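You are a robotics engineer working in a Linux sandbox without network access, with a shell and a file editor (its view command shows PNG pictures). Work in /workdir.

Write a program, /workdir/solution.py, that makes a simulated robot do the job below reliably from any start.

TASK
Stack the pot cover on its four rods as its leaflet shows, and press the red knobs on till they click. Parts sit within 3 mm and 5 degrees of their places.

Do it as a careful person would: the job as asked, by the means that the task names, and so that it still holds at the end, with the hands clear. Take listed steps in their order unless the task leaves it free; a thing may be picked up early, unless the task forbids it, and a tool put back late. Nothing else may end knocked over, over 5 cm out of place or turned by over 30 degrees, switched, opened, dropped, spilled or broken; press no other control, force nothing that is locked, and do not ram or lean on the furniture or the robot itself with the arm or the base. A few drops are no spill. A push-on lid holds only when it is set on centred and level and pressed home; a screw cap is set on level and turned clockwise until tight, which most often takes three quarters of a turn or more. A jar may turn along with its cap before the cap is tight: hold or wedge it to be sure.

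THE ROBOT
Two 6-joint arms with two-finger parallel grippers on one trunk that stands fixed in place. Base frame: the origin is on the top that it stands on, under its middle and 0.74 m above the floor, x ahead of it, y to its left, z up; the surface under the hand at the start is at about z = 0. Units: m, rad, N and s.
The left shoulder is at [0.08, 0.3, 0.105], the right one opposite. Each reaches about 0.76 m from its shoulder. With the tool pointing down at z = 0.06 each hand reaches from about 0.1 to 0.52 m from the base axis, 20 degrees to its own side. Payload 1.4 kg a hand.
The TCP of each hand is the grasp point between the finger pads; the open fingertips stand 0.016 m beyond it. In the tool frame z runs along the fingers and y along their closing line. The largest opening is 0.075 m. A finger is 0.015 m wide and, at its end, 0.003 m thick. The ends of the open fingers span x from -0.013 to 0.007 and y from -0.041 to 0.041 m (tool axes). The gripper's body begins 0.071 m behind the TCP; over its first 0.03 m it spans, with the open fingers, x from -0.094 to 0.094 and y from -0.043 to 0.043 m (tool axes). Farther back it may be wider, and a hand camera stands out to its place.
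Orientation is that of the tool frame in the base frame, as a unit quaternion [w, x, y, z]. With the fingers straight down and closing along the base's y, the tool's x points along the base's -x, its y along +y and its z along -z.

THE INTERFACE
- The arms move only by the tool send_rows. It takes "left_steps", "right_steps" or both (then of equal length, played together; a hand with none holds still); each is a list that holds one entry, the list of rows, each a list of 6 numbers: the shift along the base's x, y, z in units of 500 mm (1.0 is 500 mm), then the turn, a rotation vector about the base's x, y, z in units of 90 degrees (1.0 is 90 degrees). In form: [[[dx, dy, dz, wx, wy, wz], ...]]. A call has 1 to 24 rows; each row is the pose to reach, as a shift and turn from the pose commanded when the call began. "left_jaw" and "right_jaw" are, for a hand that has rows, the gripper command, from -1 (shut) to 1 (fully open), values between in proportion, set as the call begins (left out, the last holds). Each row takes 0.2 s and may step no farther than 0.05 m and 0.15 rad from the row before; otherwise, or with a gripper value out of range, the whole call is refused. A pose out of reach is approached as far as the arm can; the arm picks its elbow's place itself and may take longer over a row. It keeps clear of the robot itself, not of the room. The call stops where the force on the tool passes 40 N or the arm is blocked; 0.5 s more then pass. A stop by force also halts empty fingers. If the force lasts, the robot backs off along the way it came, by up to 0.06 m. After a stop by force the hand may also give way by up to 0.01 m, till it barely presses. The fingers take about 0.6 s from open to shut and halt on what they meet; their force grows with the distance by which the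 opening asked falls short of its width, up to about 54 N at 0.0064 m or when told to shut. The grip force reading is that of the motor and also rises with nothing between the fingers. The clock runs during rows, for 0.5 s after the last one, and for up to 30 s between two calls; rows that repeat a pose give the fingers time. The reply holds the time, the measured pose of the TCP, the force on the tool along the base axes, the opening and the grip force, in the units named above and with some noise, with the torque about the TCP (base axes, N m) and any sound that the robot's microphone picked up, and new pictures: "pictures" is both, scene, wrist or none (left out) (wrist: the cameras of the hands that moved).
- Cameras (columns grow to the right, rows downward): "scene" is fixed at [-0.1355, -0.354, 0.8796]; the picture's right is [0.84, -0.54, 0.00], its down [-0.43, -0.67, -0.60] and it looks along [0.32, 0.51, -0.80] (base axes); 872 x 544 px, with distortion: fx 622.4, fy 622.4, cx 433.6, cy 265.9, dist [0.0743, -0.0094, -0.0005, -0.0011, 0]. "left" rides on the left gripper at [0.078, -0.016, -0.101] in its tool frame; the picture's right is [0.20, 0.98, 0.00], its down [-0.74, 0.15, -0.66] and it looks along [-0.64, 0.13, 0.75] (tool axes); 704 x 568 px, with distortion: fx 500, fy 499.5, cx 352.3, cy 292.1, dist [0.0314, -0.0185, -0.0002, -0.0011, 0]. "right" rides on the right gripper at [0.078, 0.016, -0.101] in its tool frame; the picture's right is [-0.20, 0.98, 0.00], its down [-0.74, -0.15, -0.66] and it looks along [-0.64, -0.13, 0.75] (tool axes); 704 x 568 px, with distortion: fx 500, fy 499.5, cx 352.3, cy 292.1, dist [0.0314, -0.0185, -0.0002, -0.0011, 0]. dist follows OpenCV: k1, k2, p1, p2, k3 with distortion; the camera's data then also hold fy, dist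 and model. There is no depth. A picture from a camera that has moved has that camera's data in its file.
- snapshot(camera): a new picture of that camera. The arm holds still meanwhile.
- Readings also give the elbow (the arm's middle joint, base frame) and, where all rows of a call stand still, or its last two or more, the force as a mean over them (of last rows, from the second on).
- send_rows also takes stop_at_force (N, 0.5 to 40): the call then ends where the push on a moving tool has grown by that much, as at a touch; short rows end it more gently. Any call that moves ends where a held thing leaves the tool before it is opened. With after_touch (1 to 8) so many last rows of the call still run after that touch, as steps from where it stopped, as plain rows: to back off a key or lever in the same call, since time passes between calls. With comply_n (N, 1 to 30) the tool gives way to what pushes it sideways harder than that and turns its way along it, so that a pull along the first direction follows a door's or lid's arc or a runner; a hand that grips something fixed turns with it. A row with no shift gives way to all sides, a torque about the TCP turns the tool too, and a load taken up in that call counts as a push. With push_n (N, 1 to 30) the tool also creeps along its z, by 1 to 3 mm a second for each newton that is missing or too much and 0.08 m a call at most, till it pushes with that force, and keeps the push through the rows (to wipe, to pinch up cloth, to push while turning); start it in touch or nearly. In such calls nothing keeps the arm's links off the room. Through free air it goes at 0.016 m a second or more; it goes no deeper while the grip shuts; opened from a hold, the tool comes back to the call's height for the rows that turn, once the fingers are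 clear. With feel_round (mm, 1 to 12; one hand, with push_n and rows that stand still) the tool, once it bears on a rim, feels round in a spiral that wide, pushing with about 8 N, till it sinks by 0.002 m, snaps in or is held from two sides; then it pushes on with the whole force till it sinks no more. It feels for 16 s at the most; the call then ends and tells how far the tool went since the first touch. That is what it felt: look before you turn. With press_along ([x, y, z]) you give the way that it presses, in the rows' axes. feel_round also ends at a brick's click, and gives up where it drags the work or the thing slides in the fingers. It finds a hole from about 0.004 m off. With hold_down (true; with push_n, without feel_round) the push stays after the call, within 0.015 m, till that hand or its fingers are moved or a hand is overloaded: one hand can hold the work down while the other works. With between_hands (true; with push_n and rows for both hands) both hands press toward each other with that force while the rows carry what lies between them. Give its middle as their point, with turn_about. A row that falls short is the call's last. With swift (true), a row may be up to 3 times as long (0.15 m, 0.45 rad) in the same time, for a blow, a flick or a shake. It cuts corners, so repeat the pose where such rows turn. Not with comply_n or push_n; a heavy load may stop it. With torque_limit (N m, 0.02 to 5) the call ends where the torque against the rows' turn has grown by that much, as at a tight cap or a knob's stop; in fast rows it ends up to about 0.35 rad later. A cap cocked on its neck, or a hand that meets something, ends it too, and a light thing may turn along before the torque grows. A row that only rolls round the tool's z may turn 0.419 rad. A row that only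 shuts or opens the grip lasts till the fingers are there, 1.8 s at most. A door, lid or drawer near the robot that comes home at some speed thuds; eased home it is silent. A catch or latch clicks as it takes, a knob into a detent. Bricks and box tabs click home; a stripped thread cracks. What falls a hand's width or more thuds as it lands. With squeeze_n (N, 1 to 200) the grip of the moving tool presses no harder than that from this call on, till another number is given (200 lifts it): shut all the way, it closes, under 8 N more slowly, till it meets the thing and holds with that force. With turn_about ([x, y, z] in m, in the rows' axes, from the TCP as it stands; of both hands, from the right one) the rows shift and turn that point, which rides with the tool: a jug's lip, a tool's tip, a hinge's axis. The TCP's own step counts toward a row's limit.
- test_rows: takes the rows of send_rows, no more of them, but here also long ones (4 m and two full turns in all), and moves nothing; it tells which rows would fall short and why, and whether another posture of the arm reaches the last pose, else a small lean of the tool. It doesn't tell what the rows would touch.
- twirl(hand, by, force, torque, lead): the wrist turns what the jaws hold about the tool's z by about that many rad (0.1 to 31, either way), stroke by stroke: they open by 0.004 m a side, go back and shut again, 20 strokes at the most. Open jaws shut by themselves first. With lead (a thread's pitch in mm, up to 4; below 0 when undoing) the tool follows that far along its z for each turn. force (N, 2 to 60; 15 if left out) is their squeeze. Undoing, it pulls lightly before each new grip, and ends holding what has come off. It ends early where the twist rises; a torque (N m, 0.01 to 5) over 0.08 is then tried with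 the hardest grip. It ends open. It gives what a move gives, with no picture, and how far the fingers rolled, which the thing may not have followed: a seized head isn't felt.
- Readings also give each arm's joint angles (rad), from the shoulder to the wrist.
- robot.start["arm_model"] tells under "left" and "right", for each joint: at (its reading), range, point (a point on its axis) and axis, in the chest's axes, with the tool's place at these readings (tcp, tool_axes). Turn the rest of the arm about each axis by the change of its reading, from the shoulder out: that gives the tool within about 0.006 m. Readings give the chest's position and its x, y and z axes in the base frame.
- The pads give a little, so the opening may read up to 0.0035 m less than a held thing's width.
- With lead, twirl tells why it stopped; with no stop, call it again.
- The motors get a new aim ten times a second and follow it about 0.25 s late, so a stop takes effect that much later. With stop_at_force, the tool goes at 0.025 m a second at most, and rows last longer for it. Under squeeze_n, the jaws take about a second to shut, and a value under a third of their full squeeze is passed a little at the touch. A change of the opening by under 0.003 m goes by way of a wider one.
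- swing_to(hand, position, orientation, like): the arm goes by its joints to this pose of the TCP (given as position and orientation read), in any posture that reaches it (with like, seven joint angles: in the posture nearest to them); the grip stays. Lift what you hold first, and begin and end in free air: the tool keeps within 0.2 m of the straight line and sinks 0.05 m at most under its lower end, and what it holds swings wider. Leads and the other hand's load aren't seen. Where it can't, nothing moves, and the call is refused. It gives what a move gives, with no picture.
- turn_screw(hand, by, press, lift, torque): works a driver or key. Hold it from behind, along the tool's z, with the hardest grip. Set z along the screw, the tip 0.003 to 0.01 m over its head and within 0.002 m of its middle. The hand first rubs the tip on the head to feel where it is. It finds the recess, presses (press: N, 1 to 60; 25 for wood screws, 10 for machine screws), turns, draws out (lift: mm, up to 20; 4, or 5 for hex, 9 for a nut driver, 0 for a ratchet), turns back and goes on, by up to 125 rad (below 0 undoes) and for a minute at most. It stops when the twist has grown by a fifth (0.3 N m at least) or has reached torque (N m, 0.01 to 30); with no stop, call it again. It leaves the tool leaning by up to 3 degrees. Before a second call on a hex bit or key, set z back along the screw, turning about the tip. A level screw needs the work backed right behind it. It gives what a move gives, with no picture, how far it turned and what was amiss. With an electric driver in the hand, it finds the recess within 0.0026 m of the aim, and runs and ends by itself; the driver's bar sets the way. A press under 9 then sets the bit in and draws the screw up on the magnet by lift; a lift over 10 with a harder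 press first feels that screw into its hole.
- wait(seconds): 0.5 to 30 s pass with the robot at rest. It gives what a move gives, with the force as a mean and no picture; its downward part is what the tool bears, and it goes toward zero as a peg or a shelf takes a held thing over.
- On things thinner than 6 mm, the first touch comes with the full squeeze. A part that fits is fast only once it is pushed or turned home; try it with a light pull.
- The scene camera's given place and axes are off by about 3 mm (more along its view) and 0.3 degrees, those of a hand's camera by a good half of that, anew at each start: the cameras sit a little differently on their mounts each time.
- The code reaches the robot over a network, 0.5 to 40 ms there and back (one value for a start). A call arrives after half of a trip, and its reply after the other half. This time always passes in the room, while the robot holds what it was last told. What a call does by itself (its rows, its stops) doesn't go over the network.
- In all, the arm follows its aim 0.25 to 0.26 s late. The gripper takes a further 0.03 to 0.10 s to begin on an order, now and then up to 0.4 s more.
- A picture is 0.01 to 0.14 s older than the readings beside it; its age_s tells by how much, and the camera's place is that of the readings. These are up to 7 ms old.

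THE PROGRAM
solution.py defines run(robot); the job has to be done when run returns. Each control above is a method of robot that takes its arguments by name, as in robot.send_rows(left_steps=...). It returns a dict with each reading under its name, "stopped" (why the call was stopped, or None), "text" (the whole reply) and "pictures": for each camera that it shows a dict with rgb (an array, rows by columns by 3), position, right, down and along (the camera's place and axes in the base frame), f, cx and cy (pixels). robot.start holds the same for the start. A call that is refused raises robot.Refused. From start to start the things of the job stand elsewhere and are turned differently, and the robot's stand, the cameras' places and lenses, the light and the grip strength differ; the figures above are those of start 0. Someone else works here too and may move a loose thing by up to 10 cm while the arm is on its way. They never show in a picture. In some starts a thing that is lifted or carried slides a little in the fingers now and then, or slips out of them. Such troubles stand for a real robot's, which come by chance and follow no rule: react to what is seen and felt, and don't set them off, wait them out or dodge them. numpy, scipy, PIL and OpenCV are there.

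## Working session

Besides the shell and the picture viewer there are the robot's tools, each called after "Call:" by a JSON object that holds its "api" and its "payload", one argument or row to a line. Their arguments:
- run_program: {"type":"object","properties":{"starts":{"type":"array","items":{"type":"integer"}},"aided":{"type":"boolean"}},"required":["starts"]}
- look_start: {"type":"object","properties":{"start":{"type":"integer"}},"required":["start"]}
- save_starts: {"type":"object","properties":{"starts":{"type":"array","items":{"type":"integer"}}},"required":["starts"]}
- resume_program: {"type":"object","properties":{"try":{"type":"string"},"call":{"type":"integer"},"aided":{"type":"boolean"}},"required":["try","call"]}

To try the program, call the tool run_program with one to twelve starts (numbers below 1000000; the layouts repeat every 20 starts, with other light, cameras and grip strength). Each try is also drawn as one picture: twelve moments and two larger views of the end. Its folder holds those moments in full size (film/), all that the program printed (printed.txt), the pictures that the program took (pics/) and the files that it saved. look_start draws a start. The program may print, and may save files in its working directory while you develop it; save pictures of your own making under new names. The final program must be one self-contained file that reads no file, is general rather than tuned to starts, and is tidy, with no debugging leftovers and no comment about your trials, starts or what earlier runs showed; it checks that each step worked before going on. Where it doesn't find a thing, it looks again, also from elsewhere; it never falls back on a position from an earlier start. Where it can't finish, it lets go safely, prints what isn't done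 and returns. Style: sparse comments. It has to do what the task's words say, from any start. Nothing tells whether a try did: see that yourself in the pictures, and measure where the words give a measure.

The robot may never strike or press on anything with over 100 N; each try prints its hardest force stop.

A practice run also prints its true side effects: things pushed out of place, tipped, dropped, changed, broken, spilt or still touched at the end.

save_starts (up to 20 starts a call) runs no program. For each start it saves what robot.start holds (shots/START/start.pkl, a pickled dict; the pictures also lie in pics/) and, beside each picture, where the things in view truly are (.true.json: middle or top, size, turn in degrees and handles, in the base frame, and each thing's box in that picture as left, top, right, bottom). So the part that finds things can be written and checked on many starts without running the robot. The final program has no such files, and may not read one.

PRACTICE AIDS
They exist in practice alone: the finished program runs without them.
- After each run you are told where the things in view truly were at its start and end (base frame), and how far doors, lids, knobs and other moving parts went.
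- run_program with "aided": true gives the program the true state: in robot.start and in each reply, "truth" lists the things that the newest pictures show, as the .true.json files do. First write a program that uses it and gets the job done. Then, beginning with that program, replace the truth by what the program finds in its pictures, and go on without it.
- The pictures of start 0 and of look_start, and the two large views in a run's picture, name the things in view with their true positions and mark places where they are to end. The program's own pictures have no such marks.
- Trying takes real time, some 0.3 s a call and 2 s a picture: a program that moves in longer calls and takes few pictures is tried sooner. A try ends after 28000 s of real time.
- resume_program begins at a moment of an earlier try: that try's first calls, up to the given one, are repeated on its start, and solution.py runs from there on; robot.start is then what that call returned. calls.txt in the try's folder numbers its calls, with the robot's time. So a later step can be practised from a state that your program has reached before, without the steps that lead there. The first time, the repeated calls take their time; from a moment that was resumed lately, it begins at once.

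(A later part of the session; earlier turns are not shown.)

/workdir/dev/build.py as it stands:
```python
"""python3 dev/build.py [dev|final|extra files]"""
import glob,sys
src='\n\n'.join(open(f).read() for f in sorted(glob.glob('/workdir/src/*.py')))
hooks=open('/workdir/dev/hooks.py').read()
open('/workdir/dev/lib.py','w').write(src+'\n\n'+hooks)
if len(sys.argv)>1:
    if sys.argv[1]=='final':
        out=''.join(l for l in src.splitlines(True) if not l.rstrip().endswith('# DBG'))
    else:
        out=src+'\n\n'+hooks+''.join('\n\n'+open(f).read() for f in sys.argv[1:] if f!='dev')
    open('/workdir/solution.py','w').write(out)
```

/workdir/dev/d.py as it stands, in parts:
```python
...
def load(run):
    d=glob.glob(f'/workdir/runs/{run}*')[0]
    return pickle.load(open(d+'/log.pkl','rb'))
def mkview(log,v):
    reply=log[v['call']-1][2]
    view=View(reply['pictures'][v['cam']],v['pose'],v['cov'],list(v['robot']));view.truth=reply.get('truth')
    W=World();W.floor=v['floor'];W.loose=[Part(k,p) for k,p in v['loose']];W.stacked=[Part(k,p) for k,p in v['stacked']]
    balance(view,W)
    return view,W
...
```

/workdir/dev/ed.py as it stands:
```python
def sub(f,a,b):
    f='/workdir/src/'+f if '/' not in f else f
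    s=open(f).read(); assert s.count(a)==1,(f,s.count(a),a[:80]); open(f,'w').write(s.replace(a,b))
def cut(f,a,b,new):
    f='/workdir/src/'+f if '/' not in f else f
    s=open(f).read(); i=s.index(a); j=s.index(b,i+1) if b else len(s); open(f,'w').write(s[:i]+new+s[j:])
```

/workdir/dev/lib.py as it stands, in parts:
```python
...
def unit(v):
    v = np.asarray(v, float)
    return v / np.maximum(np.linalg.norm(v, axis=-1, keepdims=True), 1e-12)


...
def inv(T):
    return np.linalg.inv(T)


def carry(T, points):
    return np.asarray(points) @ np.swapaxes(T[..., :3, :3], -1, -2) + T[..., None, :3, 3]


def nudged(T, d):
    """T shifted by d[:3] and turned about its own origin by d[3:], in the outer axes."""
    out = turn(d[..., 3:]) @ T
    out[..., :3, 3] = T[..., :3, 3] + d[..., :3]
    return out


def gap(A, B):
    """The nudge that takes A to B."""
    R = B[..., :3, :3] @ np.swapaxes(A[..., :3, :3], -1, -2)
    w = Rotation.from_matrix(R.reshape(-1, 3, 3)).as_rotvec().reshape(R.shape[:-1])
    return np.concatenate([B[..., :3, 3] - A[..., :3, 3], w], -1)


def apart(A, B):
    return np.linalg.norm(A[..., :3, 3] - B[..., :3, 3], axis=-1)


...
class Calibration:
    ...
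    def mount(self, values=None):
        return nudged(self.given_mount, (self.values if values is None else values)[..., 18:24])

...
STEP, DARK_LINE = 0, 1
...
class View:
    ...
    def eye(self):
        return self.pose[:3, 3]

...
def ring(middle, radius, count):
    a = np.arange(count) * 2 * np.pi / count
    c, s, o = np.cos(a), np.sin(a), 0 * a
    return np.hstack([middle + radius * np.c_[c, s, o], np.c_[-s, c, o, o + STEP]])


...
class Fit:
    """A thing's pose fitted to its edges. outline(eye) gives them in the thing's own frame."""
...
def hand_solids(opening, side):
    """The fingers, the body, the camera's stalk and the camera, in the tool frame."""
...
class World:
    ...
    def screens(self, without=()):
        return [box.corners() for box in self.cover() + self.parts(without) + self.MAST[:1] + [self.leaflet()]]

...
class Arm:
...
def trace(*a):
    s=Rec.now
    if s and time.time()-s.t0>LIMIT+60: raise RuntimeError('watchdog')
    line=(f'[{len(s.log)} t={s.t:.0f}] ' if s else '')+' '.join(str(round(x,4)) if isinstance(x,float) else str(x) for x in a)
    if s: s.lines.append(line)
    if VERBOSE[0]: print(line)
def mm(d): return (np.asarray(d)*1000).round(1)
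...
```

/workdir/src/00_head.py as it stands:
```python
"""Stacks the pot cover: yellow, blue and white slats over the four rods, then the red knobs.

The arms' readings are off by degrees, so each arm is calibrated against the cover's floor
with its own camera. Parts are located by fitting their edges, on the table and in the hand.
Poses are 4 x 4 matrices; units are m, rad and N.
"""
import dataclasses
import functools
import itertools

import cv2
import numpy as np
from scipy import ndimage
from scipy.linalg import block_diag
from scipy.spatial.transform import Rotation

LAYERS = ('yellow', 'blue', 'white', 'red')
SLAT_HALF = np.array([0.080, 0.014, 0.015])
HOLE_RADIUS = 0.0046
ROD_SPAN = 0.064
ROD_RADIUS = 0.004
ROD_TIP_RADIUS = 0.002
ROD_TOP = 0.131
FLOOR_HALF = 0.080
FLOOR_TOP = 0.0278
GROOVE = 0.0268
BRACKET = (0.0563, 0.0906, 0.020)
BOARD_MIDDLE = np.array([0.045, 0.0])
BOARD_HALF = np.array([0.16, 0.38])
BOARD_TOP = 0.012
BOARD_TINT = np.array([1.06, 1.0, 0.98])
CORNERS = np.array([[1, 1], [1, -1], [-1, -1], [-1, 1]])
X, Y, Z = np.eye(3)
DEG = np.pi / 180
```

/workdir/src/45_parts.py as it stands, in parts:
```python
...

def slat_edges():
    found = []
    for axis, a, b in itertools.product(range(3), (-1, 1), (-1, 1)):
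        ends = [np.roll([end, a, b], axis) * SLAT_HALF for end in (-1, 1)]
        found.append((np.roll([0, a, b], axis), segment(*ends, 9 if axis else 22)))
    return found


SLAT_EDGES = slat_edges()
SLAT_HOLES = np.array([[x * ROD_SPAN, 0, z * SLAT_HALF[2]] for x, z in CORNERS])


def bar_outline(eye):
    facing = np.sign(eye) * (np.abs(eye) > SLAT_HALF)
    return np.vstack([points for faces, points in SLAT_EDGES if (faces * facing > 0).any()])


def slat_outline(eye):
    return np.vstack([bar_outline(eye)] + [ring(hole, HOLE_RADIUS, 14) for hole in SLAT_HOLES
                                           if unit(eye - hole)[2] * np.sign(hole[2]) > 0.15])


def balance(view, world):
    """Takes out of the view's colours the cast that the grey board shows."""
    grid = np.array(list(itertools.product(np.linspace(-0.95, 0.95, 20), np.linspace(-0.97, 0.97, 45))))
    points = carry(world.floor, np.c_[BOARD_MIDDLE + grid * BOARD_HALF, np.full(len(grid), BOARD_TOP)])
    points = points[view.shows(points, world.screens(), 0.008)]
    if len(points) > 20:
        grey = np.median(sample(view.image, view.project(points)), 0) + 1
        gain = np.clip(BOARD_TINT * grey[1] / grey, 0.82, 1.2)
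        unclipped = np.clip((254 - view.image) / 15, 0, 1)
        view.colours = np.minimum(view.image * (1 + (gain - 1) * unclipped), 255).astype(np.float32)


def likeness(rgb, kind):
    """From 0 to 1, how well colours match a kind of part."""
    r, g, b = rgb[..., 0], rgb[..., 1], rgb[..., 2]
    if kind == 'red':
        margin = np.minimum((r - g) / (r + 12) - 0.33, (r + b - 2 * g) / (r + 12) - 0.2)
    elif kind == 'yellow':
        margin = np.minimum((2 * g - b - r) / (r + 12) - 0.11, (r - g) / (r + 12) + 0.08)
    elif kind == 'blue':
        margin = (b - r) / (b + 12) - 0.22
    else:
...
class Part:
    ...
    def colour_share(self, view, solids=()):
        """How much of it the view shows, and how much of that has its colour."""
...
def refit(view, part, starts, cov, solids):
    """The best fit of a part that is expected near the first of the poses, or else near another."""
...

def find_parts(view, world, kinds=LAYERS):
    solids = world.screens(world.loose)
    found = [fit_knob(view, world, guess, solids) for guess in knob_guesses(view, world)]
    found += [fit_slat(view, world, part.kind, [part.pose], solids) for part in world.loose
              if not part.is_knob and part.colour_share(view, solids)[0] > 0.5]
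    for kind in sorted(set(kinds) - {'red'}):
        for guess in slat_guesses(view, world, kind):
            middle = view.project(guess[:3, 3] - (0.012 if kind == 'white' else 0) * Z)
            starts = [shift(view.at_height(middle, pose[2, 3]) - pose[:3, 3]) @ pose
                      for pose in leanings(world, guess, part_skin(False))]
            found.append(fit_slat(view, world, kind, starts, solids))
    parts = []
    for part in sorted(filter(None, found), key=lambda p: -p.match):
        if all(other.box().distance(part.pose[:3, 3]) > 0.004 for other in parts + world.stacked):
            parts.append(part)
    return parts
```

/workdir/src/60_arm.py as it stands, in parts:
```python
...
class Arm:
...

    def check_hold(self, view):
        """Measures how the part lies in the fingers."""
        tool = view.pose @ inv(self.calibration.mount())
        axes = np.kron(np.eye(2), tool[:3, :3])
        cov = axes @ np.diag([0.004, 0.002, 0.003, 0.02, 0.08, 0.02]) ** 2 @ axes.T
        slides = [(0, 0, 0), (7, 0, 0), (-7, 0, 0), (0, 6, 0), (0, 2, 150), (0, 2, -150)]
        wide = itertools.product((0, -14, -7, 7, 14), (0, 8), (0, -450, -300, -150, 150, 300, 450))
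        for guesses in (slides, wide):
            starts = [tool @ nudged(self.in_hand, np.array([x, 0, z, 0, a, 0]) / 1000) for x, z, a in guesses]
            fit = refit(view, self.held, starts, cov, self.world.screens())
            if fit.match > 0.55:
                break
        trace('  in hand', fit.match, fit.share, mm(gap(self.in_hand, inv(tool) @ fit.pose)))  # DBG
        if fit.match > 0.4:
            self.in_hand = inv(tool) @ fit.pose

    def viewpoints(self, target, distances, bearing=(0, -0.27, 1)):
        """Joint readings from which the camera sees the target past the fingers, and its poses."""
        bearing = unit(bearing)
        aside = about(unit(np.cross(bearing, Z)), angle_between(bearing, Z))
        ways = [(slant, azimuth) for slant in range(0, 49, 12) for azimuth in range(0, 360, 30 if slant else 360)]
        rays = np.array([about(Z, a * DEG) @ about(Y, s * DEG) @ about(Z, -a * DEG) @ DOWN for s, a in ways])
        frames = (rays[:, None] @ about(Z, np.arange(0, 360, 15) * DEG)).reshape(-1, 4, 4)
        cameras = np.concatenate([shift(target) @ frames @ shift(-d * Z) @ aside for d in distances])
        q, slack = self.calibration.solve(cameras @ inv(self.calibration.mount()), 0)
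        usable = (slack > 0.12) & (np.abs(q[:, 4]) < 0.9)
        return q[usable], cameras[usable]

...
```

View /tmp/m.png

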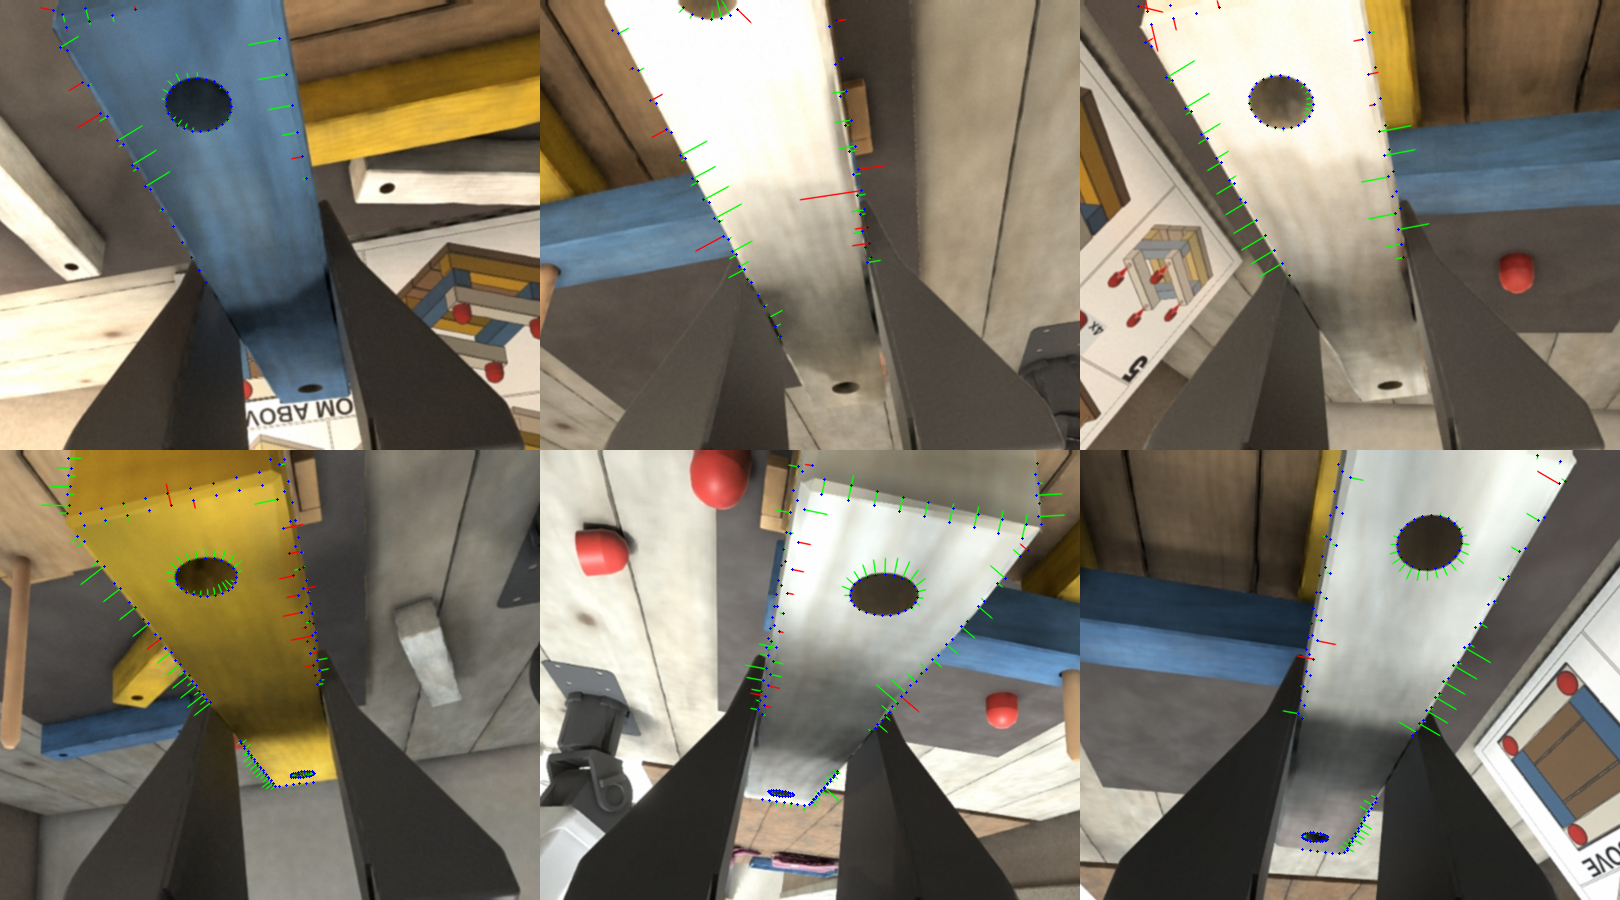

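```bash
cd /workdir/dev && cp -r ../src /tmp/src_008 && cat tdet.py && python3 tdet.py 008 2>&1 | tail -15 && python3 - <<'E'
from ed import *
cut('45_parts.py','def slat_edges():','def balance(','''SLAT_HOLES = np.array([[x * ROD_SPAN, 0, z * SLAT_HALF[2]] for x, z in CORNERS])
SLAT_EDGES = np.array([np.roll([X, a * Y, b * Z], axis, 1) for axis in range(3) for a, b in CORNERS])


def bar_outline(eye):
    """The visible edges of a slat, with points spaced evenly as seen from the eye."""
    along, a, b = np.moveaxis(SLAT_EDGES, 1, 0)
    corner = (a + b) * SLAT_HALF
    sight_a, sight_b = (np.sum((eye - corner) * face, 1) for face in (a, b))
    inner = (sight_a > 0) & (sight_b > 0)
    on_a = np.where(inner, INNER(sight_a, sight_b), (sight_a > 0) != (sight_a + sight_b > 0))[:, None]
    middle = corner - CHAMFER * (on_a * b + (1 - on_a) * a)
    foot, half = along @ eye, along @ SLAT_HALF - CHAMFER
    distance = np.linalg.norm(middle + foot[:, None] * along - eye, axis=1)
    low, high = np.arctan2(-half - foot, distance), np.arctan2(half - foot, distance)
    span = (high - low) * ((sight_a > 0) | (sight_b > 0)) * np.where(along[:, 0], 1, 2)
    counts = np.ceil(120 * span / max(span.sum(), 1e-6)).astype(int)
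    k = np.repeat(np.arange(len(counts)), counts)
    share = (np.cumsum(counts)[k] - np.arange(len(k)) - 0.5) / counts[k]
    offset = foot[k] + distance[k] * np.tan(low[k] + share * (high - low)[k])
    return np.c_[middle[k] + offset[:, None] * along[k], along[k], np.full(len(k), STEP)]


def INNER(a, b):
    return 0.5


def slat_outline(eye):
    holes = [ring(hole, HOLE_RADIUS, 14 if np.linalg.norm(eye - hole) > 0.11 else 28) for hole in SLAT_HOLES
             if unit(eye - hole)[2] * np.sign(hole[2]) > 0.15]
    return np.vstack([bar_outline(eye)] + holes)


''')
sub('00_head.py','HOLE_RADIUS','CHAMFER = 0.001\nHOLE_RADIUS')
E
python3 build.py; cat > tin.py <<'E'
from d import *
data=[]
for run in ('007','008','005'):
    st,log,views=load(run)
    for i,v in enumerate(views[:60]):
        if i%2: continue
        V,W=mkview(log,v)
        if v['held']:
            if v['held'][0]=='red': continue
            tool=v['pose']@inv(v['mount']);V.robot=list(carry(tool,hand_solids(v['opening'],1 if v['cam']=='left' else -1)[:-2]))
            data.append(('held',V,tool@v['held'][1],[]))
        elif i%4==0:
            for p in W.loose:
                if not p.is_knob and p.colour_share(V,W.screens([p]))[0]>.8: data.append(('near' if apart(V.pose,p.pose)<.3 else 'far',V,p.pose,W.screens([p])))
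    del log
cov=np.diag([.01]*3+[.1]*3)**2
for name,f in dict(mid=lambda a,b:.5,facing=lambda a,b:a>b,grazing=lambda a,b:a<b).items():
    lib.INNER=f;res={}
    for k,V,T,S in data:
        fit=max([Fit([V],slat_outline,nudged(T,np.r_[unit(V.eye-T[:3,3])*d,0,0,0]),T,cov,(6,4,3,2,2,2),S) for d in (0,.002,.004)],key=lambda f:f.match)
        res.setdefault(k,[]).append([fit.match,gap(T,fit.pose)[2]*1000])
    for k,r in res.items(): print(name,k,len(r),np.percentile(np.array(r)[:,0],[5,25,50,75]).round(2),np.percentile(np.array(r)[:,1],[5,25,50,75,95]).round(1))
E
python3 tin.py
```

```text
"""Detection on recorded views against the truth."""
from d import *
import time
def true_parts(truth,W,off):
    out=[]
    for t in truth:
        k='red' if t['name']=='post knob' else t['name'].split()[0]
        if k not in LAYERS: continue
        T=shift(np.array(t['centre'])+off)@about(Z,t['yaw']*DEG)
        p=Part(k,T);p.t=t['tilt'];out.append(p)
    return out
def judge(v,W,tp,tag,skip=None):
    t0=time.time();parts=find_parts(v,W);dt=time.time()-t0
    out=[];used=set();n=[0,0,0,0]
    for p in parts:
        d,i=min([(apart(p.pose,t.pose),i) for i,t in enumerate(tp) if t.kind==p.kind]+[(9,0)])
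        if d>0.03: out.append(f'FALSE {brief(p)} {np.round(p.info,2)}');n[1]+=1;continue
        used.add(i);n[0]+=1
        if d>0.004/min(p.sharpness,1) or (abs(p.tilt()/DEG-tp[i].t)>8 and (p.sharpness>1.2 or not p.is_knob)): out.append(f"OFF {brief(p)} d={mm(p.pose[:3,3]-tp[i].pose[:3,3])} true tilt {tp[i].t} {np.round(p.info,2)}");n[2]+=1
    for i,t in enumerate(tp):
        if i in used or t.pose[2,3]>.04: continue
        sh=v.shows(carry(t.pose,t.skin),W.screens(W.loose)+[o.box().corners() for o in tp if o is not t]).mean()
        if sh>.85: out.append(f'MISS {t.kind} {mm(t.pose[:3,3])} tilt {t.t} share {sh:.2f} px {v.scale(t.pose[:3,3])/1000:.1f}');n[3]+=1
    for o in out: print(tag,o)
    return np.r_[n,dt],parts
def floor_off(st,log,W):
    for r in [st]+[l[2] for l in log]:
        for t in r.get('truth') or []:
            if t['name']=='pot cover floor': return np.r_[W.floor[:2,3]-t['centre'][:2],0]
class R: pass
def scene(s):
    r=R();r.start=st=pickle.load(open(f'/workdir/shots/{s}/start.pkl','rb'))
    tr=json.load(open(f'/workdir/shots/{s}/pics/000_scene.true.json'))['things']
    W=World();A=[Arm(r,n,W) for n in('left','right')]
    v=View(st['pictures']['scene'],None,SCENE_DOUBT,A[0].solids()+A[1].solids());v.ev,F=find_floor(v);W.floor=F
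    locate_camera(v,F,10*v.cov);balance(v,W)
    return v,W,true_parts(tr,W,floor_off({'truth':tr},[],W))
if __name__=='__main__':
  for run in sys.argv[1:]:
    tot=0
    if run=='shots':
        for s in range(20): tot=tot+judge(*scene(s),s)[0]
    else:
        st,log,views=load(run)
        for i,d in enumerate(views):
            v,W=mkview(log,d)
            if d['held'] or not v.truth: continue
            tot=tot+judge(v,W,true_parts(v.truth,W,floor_off(st,log,W)),f'{run}/{i}')[0]
    print(run,'found,false,off,miss,time',tot)
008/17 OFF blue [440.3 452.   26.8] yaw 4 tilt 0 m 0.67 s 1.08 d=[ 4.4  1.2 -0.2] true tilt 0 [  0.67   0.93  12.05 -11.02   0.99   1.  ]
008/18 OFF blue [441.9 453.7  27.2] yaw 4 tilt 0 m 0.61 s 1.10 d=[6.1 2.9 0.2] true tilt 0 [ 0.61  0.84  4.51 -4.48  0.98  1.  ]
008/21 OFF white [ 213.7 -204.5   26.8] yaw -0 tilt 0 m 0.77 s 0.44 d=[-10.1  -9.3  -0.2] true tilt 0 [  0.77   0.7    3.62 -15.86   1.     1.  ]
008/23 MISS red [128.8   4.8  12. ] tilt 105 share 1.00 px 2.9
008/36 MISS red [128.8   4.8  12. ] tilt 105 share 1.00 px 1.6
008/40 OFF white [145.  512.3  15.2] yaw 91 tilt 0 m 0.79 s 1.82 d=[2.2 3.5 0.2] true tilt 180 [ 0.79  1.   18.59  0.    0.96  1.  ]
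008/41 OFF white [145.  512.5  15.2] yaw 92 tilt 0 m 0.70 s 0.83 d=[2.2 3.7 0.2] true tilt 180 [ 0.7   0.57 10.    0.    0.99  1.  ]
008/54 MISS red [128.8   4.8  12. ] tilt 105 share 1.00 px 1.9
008/61 OFF red [428.  -84.3  25.1] yaw -31 tilt 97 m 0.47 s 0.59 d=[-12.8   3.9  -0.9] true tilt 0 [0.47 0.61 0.08 1.   1.  ]
008 found,false,off,miss,time [65.      0.      6.      3.     52.5226]
mid far 8 [0.7  0.72 0.8  0.83] [-0.9 -0.2  0.3  1.3  2.3]
mid held 16 [0.58 0.66 0.69 0.73] [0.1 0.8 1.  1.4 2.1]
mid near 4 [0.27 0.58 0.74 0.78] [-1.4 -1.2  0.3  1.9  1.9]
facing far 8 [0.71 0.73 0.75 0.8 ] [-0.3  0.4  0.6  1.4  2.4]
facing held 16 [0.64 0.71 0.75 0.78] [-0.6  0.6  0.8  1.1  2. ]
facing near 4 [0.27 0.6  0.8  0.86] [-2.7 -1.   0.1  0.7  1.5]
grazing far 8 [0.66 0.76 0.79 0.83] [-0.7 -0.2  0.3  0.5  2. ]
grazing held 16 [0.68 0.76 0.81 0.82] [0.1 0.7 0.8 1.2 2. ]
grazing near 4 [0.29 0.68 0.85 0.87] [0.2 0.5 0.8 1.1 1.8]
```

```bash
cd /workdir/dev && python3 - <<'E'
from ed import *
sub('45_parts.py','INNER(sight_a, sight_b)','sight_a < sight_b')
sub('45_parts.py','''def INNER(a, b):
    return 0.5


''','')
E
python3 build.py; cat > tin.py <<'E'
"""check_hold from disturbed priors."""
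from d import *
class A:
    check_hold=Arm.check_hold
def data(runs,step=2):
    for run in runs:
        st,log,views=load(run)
        for i,v in enumerate(views[:80]):
            if i%step or not v['held']: continue
            V,W=mkview(log,v);tool=v['pose']@inv(v['mount']);V.robot=list(carry(tool,hand_solids(v['opening'],1 if v['cam']=='left' else -1)[:-2]))
            a=A();a.calibration=A();a.calibration.mount=lambda v=v:v['mount'];a.world=W;a.held=Part(v['held'][0],None);a.in_hand=v['held'][1]
            yield run,i,V,a
        del log
last=[]
lib.trace=lambda *a:last.append(a)
if __name__=='__main__':
    rng=np.random.default_rng(0);bad=n=0
    for run,i,V,a in data(sys.argv[1:]):
        H=a.in_hand;t=time.time();a.check_hold(V);t=time.time()-t;a.check_hold(V);m=last[-1][1];G=a.in_hand;out=[];t2=time.time()
        for k in range(5):
            d=rng.normal(size=6)*[.005,.0002,.003,.004,.12,.004]
            a.in_hand=nudged(G,d);a.check_hold(V);e=gap(G,a.in_hand);n+=1
            if np.abs(e*[1,1,1,.04,.04,.04]).max()>.001: bad+=1;out.append(f'\n      from {mm(d[[0,2,4]])} m {last[-1][1]:.2f} {mm(e)}')
        print(run,i,a.held.kind,round(m,2),mm(gap(H,G)),f'{t:.1f}s {(time.time()-t2)/5:.1f}s',*out)
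    print('bad',bad,'of',n)
E
cat par.sh; ./par.sh tin.py 007 008
```

```text
#!/bin/bash
# par.sh script argA argB
export OMP_NUM_THREADS=1 OPENBLAS_NUM_THREADS=1
cd /workdir; (timeout 560 python3 $1 $2 > /tmp/a.txt 2>&1 &  timeout 560 python3 $1 $3 > /tmp/b.txt 2>&1; wait); cat /tmp/a.txt /tmp/b.txt; date
python3.13: can't open file '/workdir/tin.py': [Errno 2] No such file or directory
python3.13: can't open file '/workdir/tin.py': [Errno 2] No such file or directory
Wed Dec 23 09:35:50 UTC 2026
```

```bash
cd /workdir; dev/par.sh dev/tin.py 007 008
```

```text
007 12 yellow 0.83 [ 0.6  0.  -1.   0.3  5.3 -0.4] 0.1s 0.5s 
      from [  0.6   1.9 -64.3] m 0.54 [ -2.8   0.1  -0.4  -5.5 -53.5  -3. ] 
      from [  6.5  -2.1 -74.8] m 0.68 [ -1.    0.1  -1.4   0.  -25.6  -2.4] 
      from [-11.6  -3.7 -65.3] m 0.56 [ -1.9   0.    0.2  -5.1 -34.6  -0.3] 
      from [  2.1  -0.4 -79.8] m 0.62 [ -1.7   0.2  -2.1   0.8 -43.6  -5.4] 
      from [  4.5  -2.2 -54.9] m 0.68 [ -1.    0.1  -1.4   0.1 -25.5  -2.3]
007 16 yellow 0.84 [ 0.6  0.  -1.1  1.3  5.1 -0.7] 0.1s 0.6s
007 20 blue 0.72 [ 0.7  0.  -1.   0.1  6.7  0.4] 0.1s 0.7s 
      from [-2.2  5.2 39.5] m 0.42 [  6.5   0.    3.8  12.3 504.4   4.6] 
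      from [  5.    5.5 -79.4] m 0.50 [   4.7   -0.3    5.9   -8.6 -330.9   -3.1] 
      from [  0.2   0.6 -45.3] m 0.65 [ -1.    0.4  -1.1   2.2 -26.9  -9.4]
007 24 blue 0.67 [ 0.6  0.2 -1.   1.1  2.2 -5.2] 0.1s 0.8s 
      from [ -0.8   2.6 -85.6] m 0.41 [ -0.8  -0.    2.8 -17.  358.4 -10.2] 
      from [-11.3  -1.7  -9.1] m 0.54 [ 1.8 -0.  -1.4 -0.9 -1.8 -0.8] 
      from [  3.5   4.3 101.2] m 0.41 [ -3.6   0.1   4.6   4.8 -45.1  -0.1]
007 30 white 0.8 [ 0.4 -0.  -1.   1.4  6.8  1.7] 0.1s 0.3s 
      from [  3.9   0.2 -16.2] m 0.83 [ 1.3  0.1 -0.6 -0.  -5.9 -1.6] 
      from [  1.8  -0.  168.3] m 0.57 [ 1.1 -0.3  1.4  2.8 34.2  5. ] 
      from [-11.8   1.   44.5] m 0.62 [-3.1 -0.2  1.5  3.8 12.5  2.7] 
      from [  1.6  -5.7 -96.4] m 0.69 [ 0.8  0.  -1.5  0.1 12.6  0.1]
007 40 white 0.8 [ 0.4 -0.  -0.8 -0.5  5.2  1. ] 0.1s 0.7s 
      from [ 1.5 -3.6 61.6] m 0.52 [ 2.  -0.1  2.6 -1.1 46.5  3.1] 
      from [-2.7  5.4 10.4] m 0.56 [ 0.9  0.   1.5  1.1 22.1 -1.2] 
      from [  8.2   3.2 110. ] m 0.55 [   8.     0.    12.4   16.3 -338.    -8.5]
007 44 red 0.87 [-1.4 -0.3  2.7  3.5 29.2 -1.4] 0.1s 0.1s 
      from [  -2.4    1.1 -233.3] m 0.76 [ -0.1   0.    0.2  -2.4 -62.5  -5. ] 
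      from [   5.4   -0.8 -153.9] m 0.76 [   0.3    0.1   -0.5    6.2 -132.    -2.3] 
      from [  4.    0.5 -56.6] m 0.83 [  0.1   0.   -0.2  -3.2 -31.6   4.8]
007 48 red 0.89 [-0.2  0.   0.3  2.7  5.  -0.8] 0.1s 0.2s 
      from [  -6.3   -5.3 -372.8] m 0.86 [-0.2 -0.   0.4 -5.2 40.1 -3.4]
007 50 red 0.88 [-0.   0.   0.   0.1 -5.3 -0. ] 0.1s 0.1s 
      from [  6.5   2.6 211.3] m 0.76 [ -1.9  -0.3   2.   -1.7 199.4   0.6] 
      from [  5.3   2.4 -80.1] m 0.86 [ -2.1  -0.3   2.2   4.2 -68.2   0.4] 
      from [  -4.2   -2.1 -127.9] m 0.88 [-1.  -0.2  1.2 -2.1 15.6 -1.2]
007 54 red 0.83 [-0.1 -0.   0.1 -2.4  7.   1. ] 0.1s 0.2s 
      from [ 0.2 -3.9 54.2] m 0.79 [  0.4  -0.   -0.6   7.6 -67.3  -1.8] 
      from [  -1.1   -8.8 -128.5] m 0.74 [  0.6  -0.   -0.8   2.4 -98.5  -4.6] 
      from [-3.2 -3.5 76.8] m 0.79 [  0.2  -0.1  -0.3  -3.6 -46.7   1.9]
007 58 red 0.91 [ 0.  -0.  -0.   0.4 -0.3  0.1] 0.1s 0.1s 
      from [  6.1   3.1 -96.5] m 0.56 [ -1.   -0.3   3.5   2.1 -64.5  -0.6] 
      from [  -4.6    1.  -132.3] m 0.77 [-1.8 -0.2  2.3 -2.5 46.   1.2]
007 60 red 0.91 [ 0.  -0.  -0.  -0.1 -3.  -0.1] 0.1s 0.1s 
      from [   1.6    3.6 -124.7] m 0.87 [  -0.6   -0.3    1.    -6.7 -137.9    1. ] 
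      from [  8.5  -4.6 -47.4] m 0.65 [  2.4   0.4  -2.8   8.9 -59.3  -3.1]
bad 32 of 60
008 10 yellow 0.68 [ 0.6 -0.1 -1.3  1.2  4.8  2.6] 0.1s 0.5s 
      from [  0.6   1.9 -64.3] m 0.40 [ -0.1  -0.   11.2  12.4 387.6   2.4]
008 16 yellow 0.91 [  1.4   0.    0.7  -1.9 -29.1   1.3] 0.1s 0.3s 
      from [  -3.3    2.4 -151.1] m 0.86 [-1.3  0.1  0.5  1.9  6.9 -1.7] 
      from [  -6.4    1.3 -142.1] m 0.75 [-3.3  0.2  1.3  1.4 18.2 -4.7]
008 20 yellow 0.81 [ 0.7  0.1 -1.2  1.5  5.  -3.6] 0.1s 0.8s 
      from [-2.2  5.2 39.5] m 0.44 [ -7.4   0.1   5.5   4.6 -95.3   1.1] 
      from [  5.    5.5 -79.4] m 0.43 [   5.6    0.2    5.7    6.7 -247.6    8.8] 
      from [  0.2   0.6 -45.3] m 0.64 [ -1.2  -0.1  -0.8  -3.1 -25.3   4.4] 
      from [ -6.4   1.7 -90.6] m 0.44 [-0.3  0.   2.1  1.1 24.  -0.1]
008 24 blue 0.76 [ 0.8  0.  -1.1  1.7  6.3 -2.4] 0.1s 1.0s 
      from [ 0.8 -4.  60.3] m 0.43 [ 1.9  0.1  2.8 -2.3 52.8 -0.9] 
      from [ -0.8   2.6 -85.6] m 0.41 [  -1.3   -0.1   10.9  -25.7 -370.2   10.5]
008 30 blue 0.78 [ 0.9  0.  -1.3 -1.6  6.3 -2. ] 0.1s 0.7s 
      from [  3.9   0.2 -16.2] m 0.58 [  2.4  -0.3  -1.9 -19.5   1.7   4.2] 
      from [-11.8   1.   44.5] m 0.53 [ -2.1  -0.2  -1.5   2.9 -49.6   5.3] 
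      from [  1.6  -5.7 -96.4] m 0.68 [ -0.9  -0.6  -1.1  -2.5 -25.2  13.4]
008 34 white 0.75 [ 0.6  0.  -1.1  2.   5.4 -3.2] 0.1s 1.0s 
      from [ 1.5 -3.6 61.6] m 0.54 [  0.6   0.8   1.2 -12.6  13.2  -3.8] 
      from [-2.7  5.4 10.4] m 0.44 [ -2.3   0.2   3.1   0.2 -12.2  -0.8] 
      from [  8.2   3.2 110. ] m 0.51 [ -2.8   0.2   3.5  -0.3 -10.7  -0.7]
008 42 white 0.85 [ 2.3 -0.8 -3.3 -1.3 20.4 -7.2] 0.1s 0.3s 
      from [ -1.    1.8 -52.4] m 0.69 [ -0.9  -0.1  -1.2  -0.8 -24.3   2.2] 
      from [  -2.4    1.1 -233.3] m 0.68 [ -1.   -0.1  -1.3  -0.8 -24.9   2.1] 
      from [  -2.4   -2.  -192.6] m 0.69 [ -1.   -0.1  -1.4  -0.9 -26.2   2.5] 
      from [  4.    0.5 -56.6] m 0.68 [ -1.   -0.1  -1.3  -1.4 -26.4   3.1]
008 44 white 0.84 [ 2.2 -0.8 -3.2 -0.1 20.4 -7.7] 0.1s 0.3s 
      from [  -6.3   -5.3 -372.8] m 0.65 [ -1.7  -0.1  -3.2  -0.5 -52.8   1.7]
008 46 white 0.84 [ 2.1 -0.8 -3.1  0.3 20.8 -8.3] 0.1s 0.3s 
      from [  6.5   2.6 211.3] m 0.56 [ 1.1  0.1  1.2 -0.6 28.2 -2.5] 
      from [  -4.2   -2.1 -127.9] m 0.64 [-1.5  0.1  0.7  0.2  5.6 -1.7]
008 48 white 0.84 [ 2.2 -0.7 -3.2 -0.2 21.1 -8.4] 0.1s 0.5s 
      from [ 0.2 -3.9 54.2] m 0.69 [ -1.   -0.1  -1.6   0.  -28.2   1.5] 
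      from [-3.2 -3.5 76.8] m 0.69 [ -1.   -0.1  -1.5  -1.  -28.4   2.4] 
      from [  -4.8   -0.9 -151.3] m 0.57 [-2.8  0.1  1.4  0.4  9.6 -2.6]
008 52 red 0.79 [-0.   0.   0.  -1.7  1.3  0.6] 0.1s 0.1s 
      from [ 6.   1.7 31.3] m 0.77 [ -0.7   0.    1.2 -14.7  28.3  -0.3] 
      from [  6.1   3.1 -96.5] m 0.60 [ -0.8  -0.1   1.4   1.2 -80.7  -1.3] 
      from [  -4.6    1.  -132.3] m 0.73 [-0.9  0.2  1.7 -2.5 26.4  1.5]
008 62 red 0.84 [ 0.  -0.  -0.  -1.  -3.8  0.4] 0.1s 0.2s 
      from [  8.5  -4.6 -47.4] m 0.56 [  2.2  -0.7  -2.6   7.  -54.   -3.2] 
      from [  7.4  -1.1 101.4] m 0.66 [ 0.3 -0.4 -0.5  1.8 71.4  3.6]
008 68 red 0.91 [-0.   0.   0.  -0.3 -1.8  0.2] 0.1s 0.1s 
      from [ -6.9   2.8 -98.2] m 0.77 [ -0.7   0.2   0.8  -2.1 -70.5  -3.7] 
      from [  -4.    -2.9 -120.6] m 0.58 [  -1.5   -0.1    1.8   -2.5 -114.8    1.5]
008 72 red 0.76 [-0.3  0.   0.3 -2.6  6.8 -0.9] 0.1s 0.2s 
      from [  -7.2   -4.  -134.5] m 0.77 [-1.7  0.3  1.9  5.2 41.4  4.6]
bad 33 of 70
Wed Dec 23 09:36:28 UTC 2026
```

```bash
cd /workdir/dev && python3 - <<'E'
from ed import *
cut('60_arm.py','    def check_hold(self, view):','    def viewpoints(','''    def check_hold(self, view):
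        """Measures how the part lies in the fingers."""
        tool = view.pose @ inv(self.calibration.mount())
        axes = np.kron(np.eye(2), tool[:3, :3])
        cov = axes @ np.diag([0.005, 0.001, 0.004, 0.01, 0.1, 0.01]) ** 2 @ axes.T
        fit = refit(view, self.held, [tool @ self.in_hand], cov, ())
        if fit.match < self.hold_match - 0.03:
            fit = explore(view, self.held, fit, tool @ self.in_hand, cov)
            self.hold_match = max(fit.match, 0.65)
        trace('  in hand', fit.match, fit.share, mm(gap(self.in_hand, inv(tool) @ fit.pose)))  # DBG
        if fit.match > 0.45:
            self.in_hand = inv(tool) @ fit.pose

''')
sub('45_parts.py','def find_parts(','''def explore(view, part, fit, prior, cov):
    """Tries to better a fit that may have caught on the wrong edges, from poses scattered round it."""
    def merit(fit):
        d = gap(prior, fit.pose)
        return fit.match * min(fit.count / enough, 1) - 0.002 * d @ inv(cov) @ d

    random, enough = np.random.default_rng(0), max(0.8 * fit.count, 12)
    for k in range(90):
        if k < 24 or merit(fit) < 0.5 and k % 2:
            around, spread, reaches = prior, cov, (24, 16, 11, 8, 6, 4, 3, 3)
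        else:
            around, reaches = fit.pose, (11, 8, 6, 4, 3, 3)[k % 3:]
            spread = inv(fit.information / (30, 300)[k // 2 % 2] + 3 * inv(cov))
        start = nudged(around, np.linalg.cholesky(spread) @ random.normal(size=6))
        fit = max(fit, Fit([view], part.outline, start, prior, 4 * cov, reaches), key=merit)
    return fit


def find_parts(''')
sub('/workdir/dev/tin.py',"    check_hold=Arm.check_hold","    def check_hold(s,v): s.hold_match=2;Arm.check_hold(s,v)")
E
python3 build.py; ./par.sh dev/tin.py 007 008
```

```text
007 12 yellow 0.83 [ 0.6  0.  -1.   0.3  5.3 -0.3] 1.1s 1.0s
007 16 yellow 0.84 [ 0.6  0.  -1.1  1.1  5.1 -0.6] 1.0s 1.0s
007 20 blue 0.72 [ 0.7  0.  -1.   0.3  6.5  0.5] 1.0s 1.0s
007 24 blue 0.68 [ 0.6  0.2 -1.   1.1  2.2 -5.2] 1.1s 1.2s 
      from [-11.3  -1.7  -9.1] m 0.51 [-10.9  -0.2  -7.3 -16.7 164.   -8.5]
007 30 white 0.82 [ -0.1  -0.2  -0.1 -15.2  -1.3   1.9] 1.0s 0.9s
007 40 white 0.8 [ 0.5 -0.  -0.8 -0.4  5.2  1. ] 1.0s 1.0s
007 44 red 0.87 [-1.4 -0.3  2.7  3.2 31.9 -1.3] 0.8s 0.7s 
      from [  -2.4    1.1 -233.3] m 0.78 [   0.2    0.1   -0.4   -2.7 -127.3   -4.9] 
      from [   5.4   -0.8 -153.9] m 0.86 [  0.1   0.   -0.2   7.8 -37.4  -3.2] 
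      from [  -2.4   -2.  -192.6] m 0.80 [   0.2    0.1   -0.4   -2.6 -116.2    3.1]
007 48 red 0.89 [-0.2  0.   0.3  2.1  5.9 -0.7] 0.8s 0.7s 
      from [ -2.4  -2.1 144.5] m 0.88 [-0.   0.   0.1 -5.9 26.7  5.9] 
      from [  -6.3   -5.3 -372.8] m 0.61 [   3.2   -0.5   -4.3   -3.4 -305.8   -4.6]
007 50 red 0.87 [ 0.1 -0.  -0.1  0.  23.9 -0. ] 0.7s 0.7s 
      from [  6.5   2.6 211.3] m 0.74 [ 0.  -0.  -0.1 -2.3 65.   0.7] 
      from [  -4.2   -2.1 -127.9] m 0.76 [  0.2   0.1  -0.3  -0.9 -39.7  -1.7] 
      from [  -0.    -1.8 -170. ] m 0.73 [  0.5   0.1  -0.6  -0.  -66.   -3.6]
007 54 red 0.84 [-0.1 -0.   0.3 -1.4 11.3  0.6] 0.8s 0.7s 
      from [  13.8   -2.3 -117.1] m 0.80 [  0.4  -0.1  -0.6  -3.9 -54.8  -0.4] 
      from [  -1.1   -8.8 -128.5] m 0.81 [  0.3  -0.   -0.5   1.1 -47.5  -4.3] 
      from [  -4.8   -0.9 -151.3] m 0.81 [  0.3  -0.1  -0.4   2.7 -45.3   2.7]
007 58 red 0.92 [-0.  -0.   0.   0.1  0.5  0. ] 0.7s 0.7s
007 60 red 0.92 [ 0.  -0.   0.  -0.2 -3.7 -0.2] 0.7s 0.8s
bad 12 of 60
008 10 yellow 0.69 [ 0.6 -0.1 -1.3  0.9  4.8  2.7] 1.1s 1.1s
008 16 yellow 0.91 [  1.5   0.    0.6  -1.9 -29.9   1.4] 0.9s 0.9s
008 20 yellow 0.81 [ 0.7  0.1 -1.2  1.4  4.9 -3.5] 1.1s 1.1s
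008 24 blue 0.76 [ 0.8  0.  -1.1  1.5  6.5 -2.4] 1.0s 1.0s
008 30 blue 0.78 [ 0.9  0.  -1.2 -1.4  6.2 -2. ] 1.0s 1.0s
008 34 white 0.75 [ 0.6  0.  -1.1  1.9  5.4 -3.2] 1.0s 1.1s 
      from [   3.1   -4.4 -232.2] m 0.44 [   3.1   -0.    -4.4    4.1 -232.2   -1. ]
008 42 white 0.85 [ 2.3 -0.8 -3.3 -1.3 20.4 -7.2] 1.0s 1.0s
008 44 white 0.85 [ 2.2 -0.8 -3.2 -0.1 20.4 -7.7] 0.9s 1.0s 
      from [  -6.3   -5.3 -372.8] m 0.41 [  -6.3   -0.2   -5.3   -3.9 -372.8   -4.6]
008 46 white 0.85 [ 2.2 -0.8 -3.2  0.4 21.4 -8.5] 1.0s 1.0s
008 48 white 0.84 [ 2.2 -0.7 -3.2 -0.3 21.2 -8.4] 0.8s 0.8s 
      from [  13.8   -2.3 -117.1] m 0.67 [16.9 -0.  -5.1 -0.9 -0.6  0.1]
008 52 red 0.8 [-0.2  0.   0.3 -0.9 10.9  0.3] 0.7s 0.7s 
      from [  -4.6    1.  -132.3] m 0.78 [  0.2  -0.   -0.4  -2.8 -32.4   1.5]
008 62 red 0.81 [ 0.  -0.  -0.  -0.7 -3.   0.2] 0.7s 0.7s
008 68 red 0.92 [-0.   0.   0.  -0.3 -1.1  0.1] 0.7s 0.7s
008 72 red 0.77 [-0.3  0.1  0.4 -0.9  8.6 -0.4] 0.7s 0.7s
bad 4 of 70
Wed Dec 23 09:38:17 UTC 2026
```

```bash
cd /workdir/dev && python3 - <<'E'
from ed import *
cut('45_parts.py','    random, enough = np.random','def find_parts(','''    random, enough = np.random.default_rng(0), max(0.8 * fit.count, 12)
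    for k in range(300):
        if k >= 100 and fit.match > 0.68:
            break
        if k < 24 or k % 5 < 1 + 2 * (fit.match < 0.6):
            around, spread, reaches = prior, (1 + k % 3) * cov, (24, 16, 11, 8, 6, 4, 3, 3)
        else:
            around, reaches = fit.pose, (11, 8, 6, 4, 3, 3)[k % 3:]
            spread = inv(fit.information / (30, 300)[k % 2] + 2 * inv(cov))
        start = nudged(around, np.linalg.cholesky(spread) @ random.normal(size=6))
        fit = max(fit, Fit([view], part.outline, start, start, 4 * cov, reaches), key=merit)
    return fit


''')
E
python3 build.py; ./par.sh dev/tin.py 007 008
```

```text
007 12 yellow 0.83 [ 0.6  0.  -1.   0.3  5.3 -0.3] 1.2s 1.2s
007 16 yellow 0.84 [ 0.6  0.  -1.1  1.1  5.1 -0.6] 1.3s 1.2s
007 20 blue 0.72 [ 0.7 -0.  -1.  -0.4  6.4  1.3] 1.2s 1.2s
007 24 blue 0.68 [ 0.6  0.2 -1.   1.4  2.2 -5.5] 3.4s 3.7s
007 30 white 0.82 [ 1.5  0.  -1.4  0.9  2.   0.8] 1.1s 1.2s 
      from [  -7.1   -1.7 -125.2] m 0.82 [ -1.5  -0.2   1.4 -15.   -3.1   0.9] 
      from [  1.8  -0.  168.3] m 0.82 [ -1.5  -0.2   1.4 -15.   -3.1   0.8] 
      from [-11.8   1.   44.5] m 0.78 [-1.1 -0.1  0.5  1.1  4.7  0.9] 
      from [  1.6  -5.7 -96.4] m 0.82 [ -1.5  -0.2   1.4 -15.   -3.1   0.8]
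007 40 white 0.8 [ 0.5 -0.  -0.8  0.1  5.2  0.6] 1.3s 1.2s
007 44 red 0.89 [-1.4 -0.3  2.7 13.1 20.7 -7.9] 0.9s 0.9s
007 48 red 0.91 [  0.    0.   -0.   14.3 -23.5  13.9] 0.9s 0.8s 
      from [ -3.2  -1.5 120.3] m 0.92 [-0.2 -0.   0.3  8.3 26.9 -6.4]
007 50 red 0.87 [ 0.1 -0.  -0.1  0.  23.9 -0. ] 0.8s 0.8s 
      from [  6.5   2.6 211.3] m 0.79 [ -0.1   0.1   0.1   7.7  18.3 -25.9] 
      from [  5.3   2.4 -80.1] m 0.79 [-0.   0.   0.  10.5 25.4  8.1]
007 54 red 0.84 [-0.4 -0.1  0.7 -7.2 32.6  4.2] 0.9s 0.8s 
      from [  13.8   -2.3 -117.1] m 0.82 [  0.4   0.   -0.6   4.6 -46.5 -11.8]
007 58 red 0.92 [-0.  -0.   0.  -3.8  0.7  3.8] 0.9s 0.9s
007 60 red 0.92 [-0.1 -0.1  0.2  1.8 -0.5 -4. ] 0.9s 0.9s 
      from [   1.6    3.6 -124.7] m 0.93 [  -0.1   -0.2    0.6    2.9 -255.2   -2.1]
bad 9 of 60
008 10 yellow 0.68 [ 0.6 -0.1 -1.2  0.   4.6  3.5] 1.3s 1.3s
008 16 yellow 0.91 [  1.9   0.    0.5  -1.3 -32.2   1.7] 1.1s 1.1s
008 20 yellow 0.82 [ 0.7  0.1 -1.1  0.5  4.9 -3.2] 1.2s 1.2s 
      from [  5.    5.5 -79.4] m 0.74 [ -0.2   0.5   0.4 -31.8  -2.5  15. ]
008 24 blue 0.77 [ 0.8  0.  -1.1  2.   6.4 -2.6] 1.2s 1.3s
008 30 blue 0.78 [ 0.9  0.  -1.2 -0.5  6.  -2.1] 1.2s 1.3s
008 34 white 0.75 [ 0.6  0.  -1.1  1.9  5.4 -2.9] 1.4s 1.3s
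008 42 white 0.85 [ 2.3 -0.8 -3.3 -1.4 20.4 -7.2] 1.3s 1.2s
008 44 white 0.85 [ 2.2 -0.8 -3.2 -0.4 20.4 -7.8] 1.2s 1.2s 
      from [  -6.3   -5.3 -372.8] m 0.81 [ -0.5   0.5   0.6 -30.2  -2.1   9.7]
008 46 white 0.85 [ 2.2 -0.8 -3.2 -0.3 21.3 -8.2] 1.2s 1.1s
008 48 white 0.84 [ 2.2 -0.7 -3.2 -0.7 21.3 -8.2] 1.1s 1.5s 
      from [  13.8   -2.3 -117.1] m 0.67 [ 16.6   0.5  -4.6 -32.7  -1.9   9.7]
008 52 red 0.8 [-0.3  0.   0.4 -4.8 19.  -7. ] 0.9s 0.9s
008 62 red 0.86 [  0.1  -0.   -0.1  -2.4 -12.1  13.8] 0.8s 0.9s
008 68 red 0.91 [ 0.   0.  -0.   5.1 -0.2  4.9] 0.8s 0.8s
008 72 red 0.8 [ -0.4   0.1   0.4   8.8   8.6 -26. ] 0.7s 0.7s
bad 3 of 70
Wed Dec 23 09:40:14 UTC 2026
```

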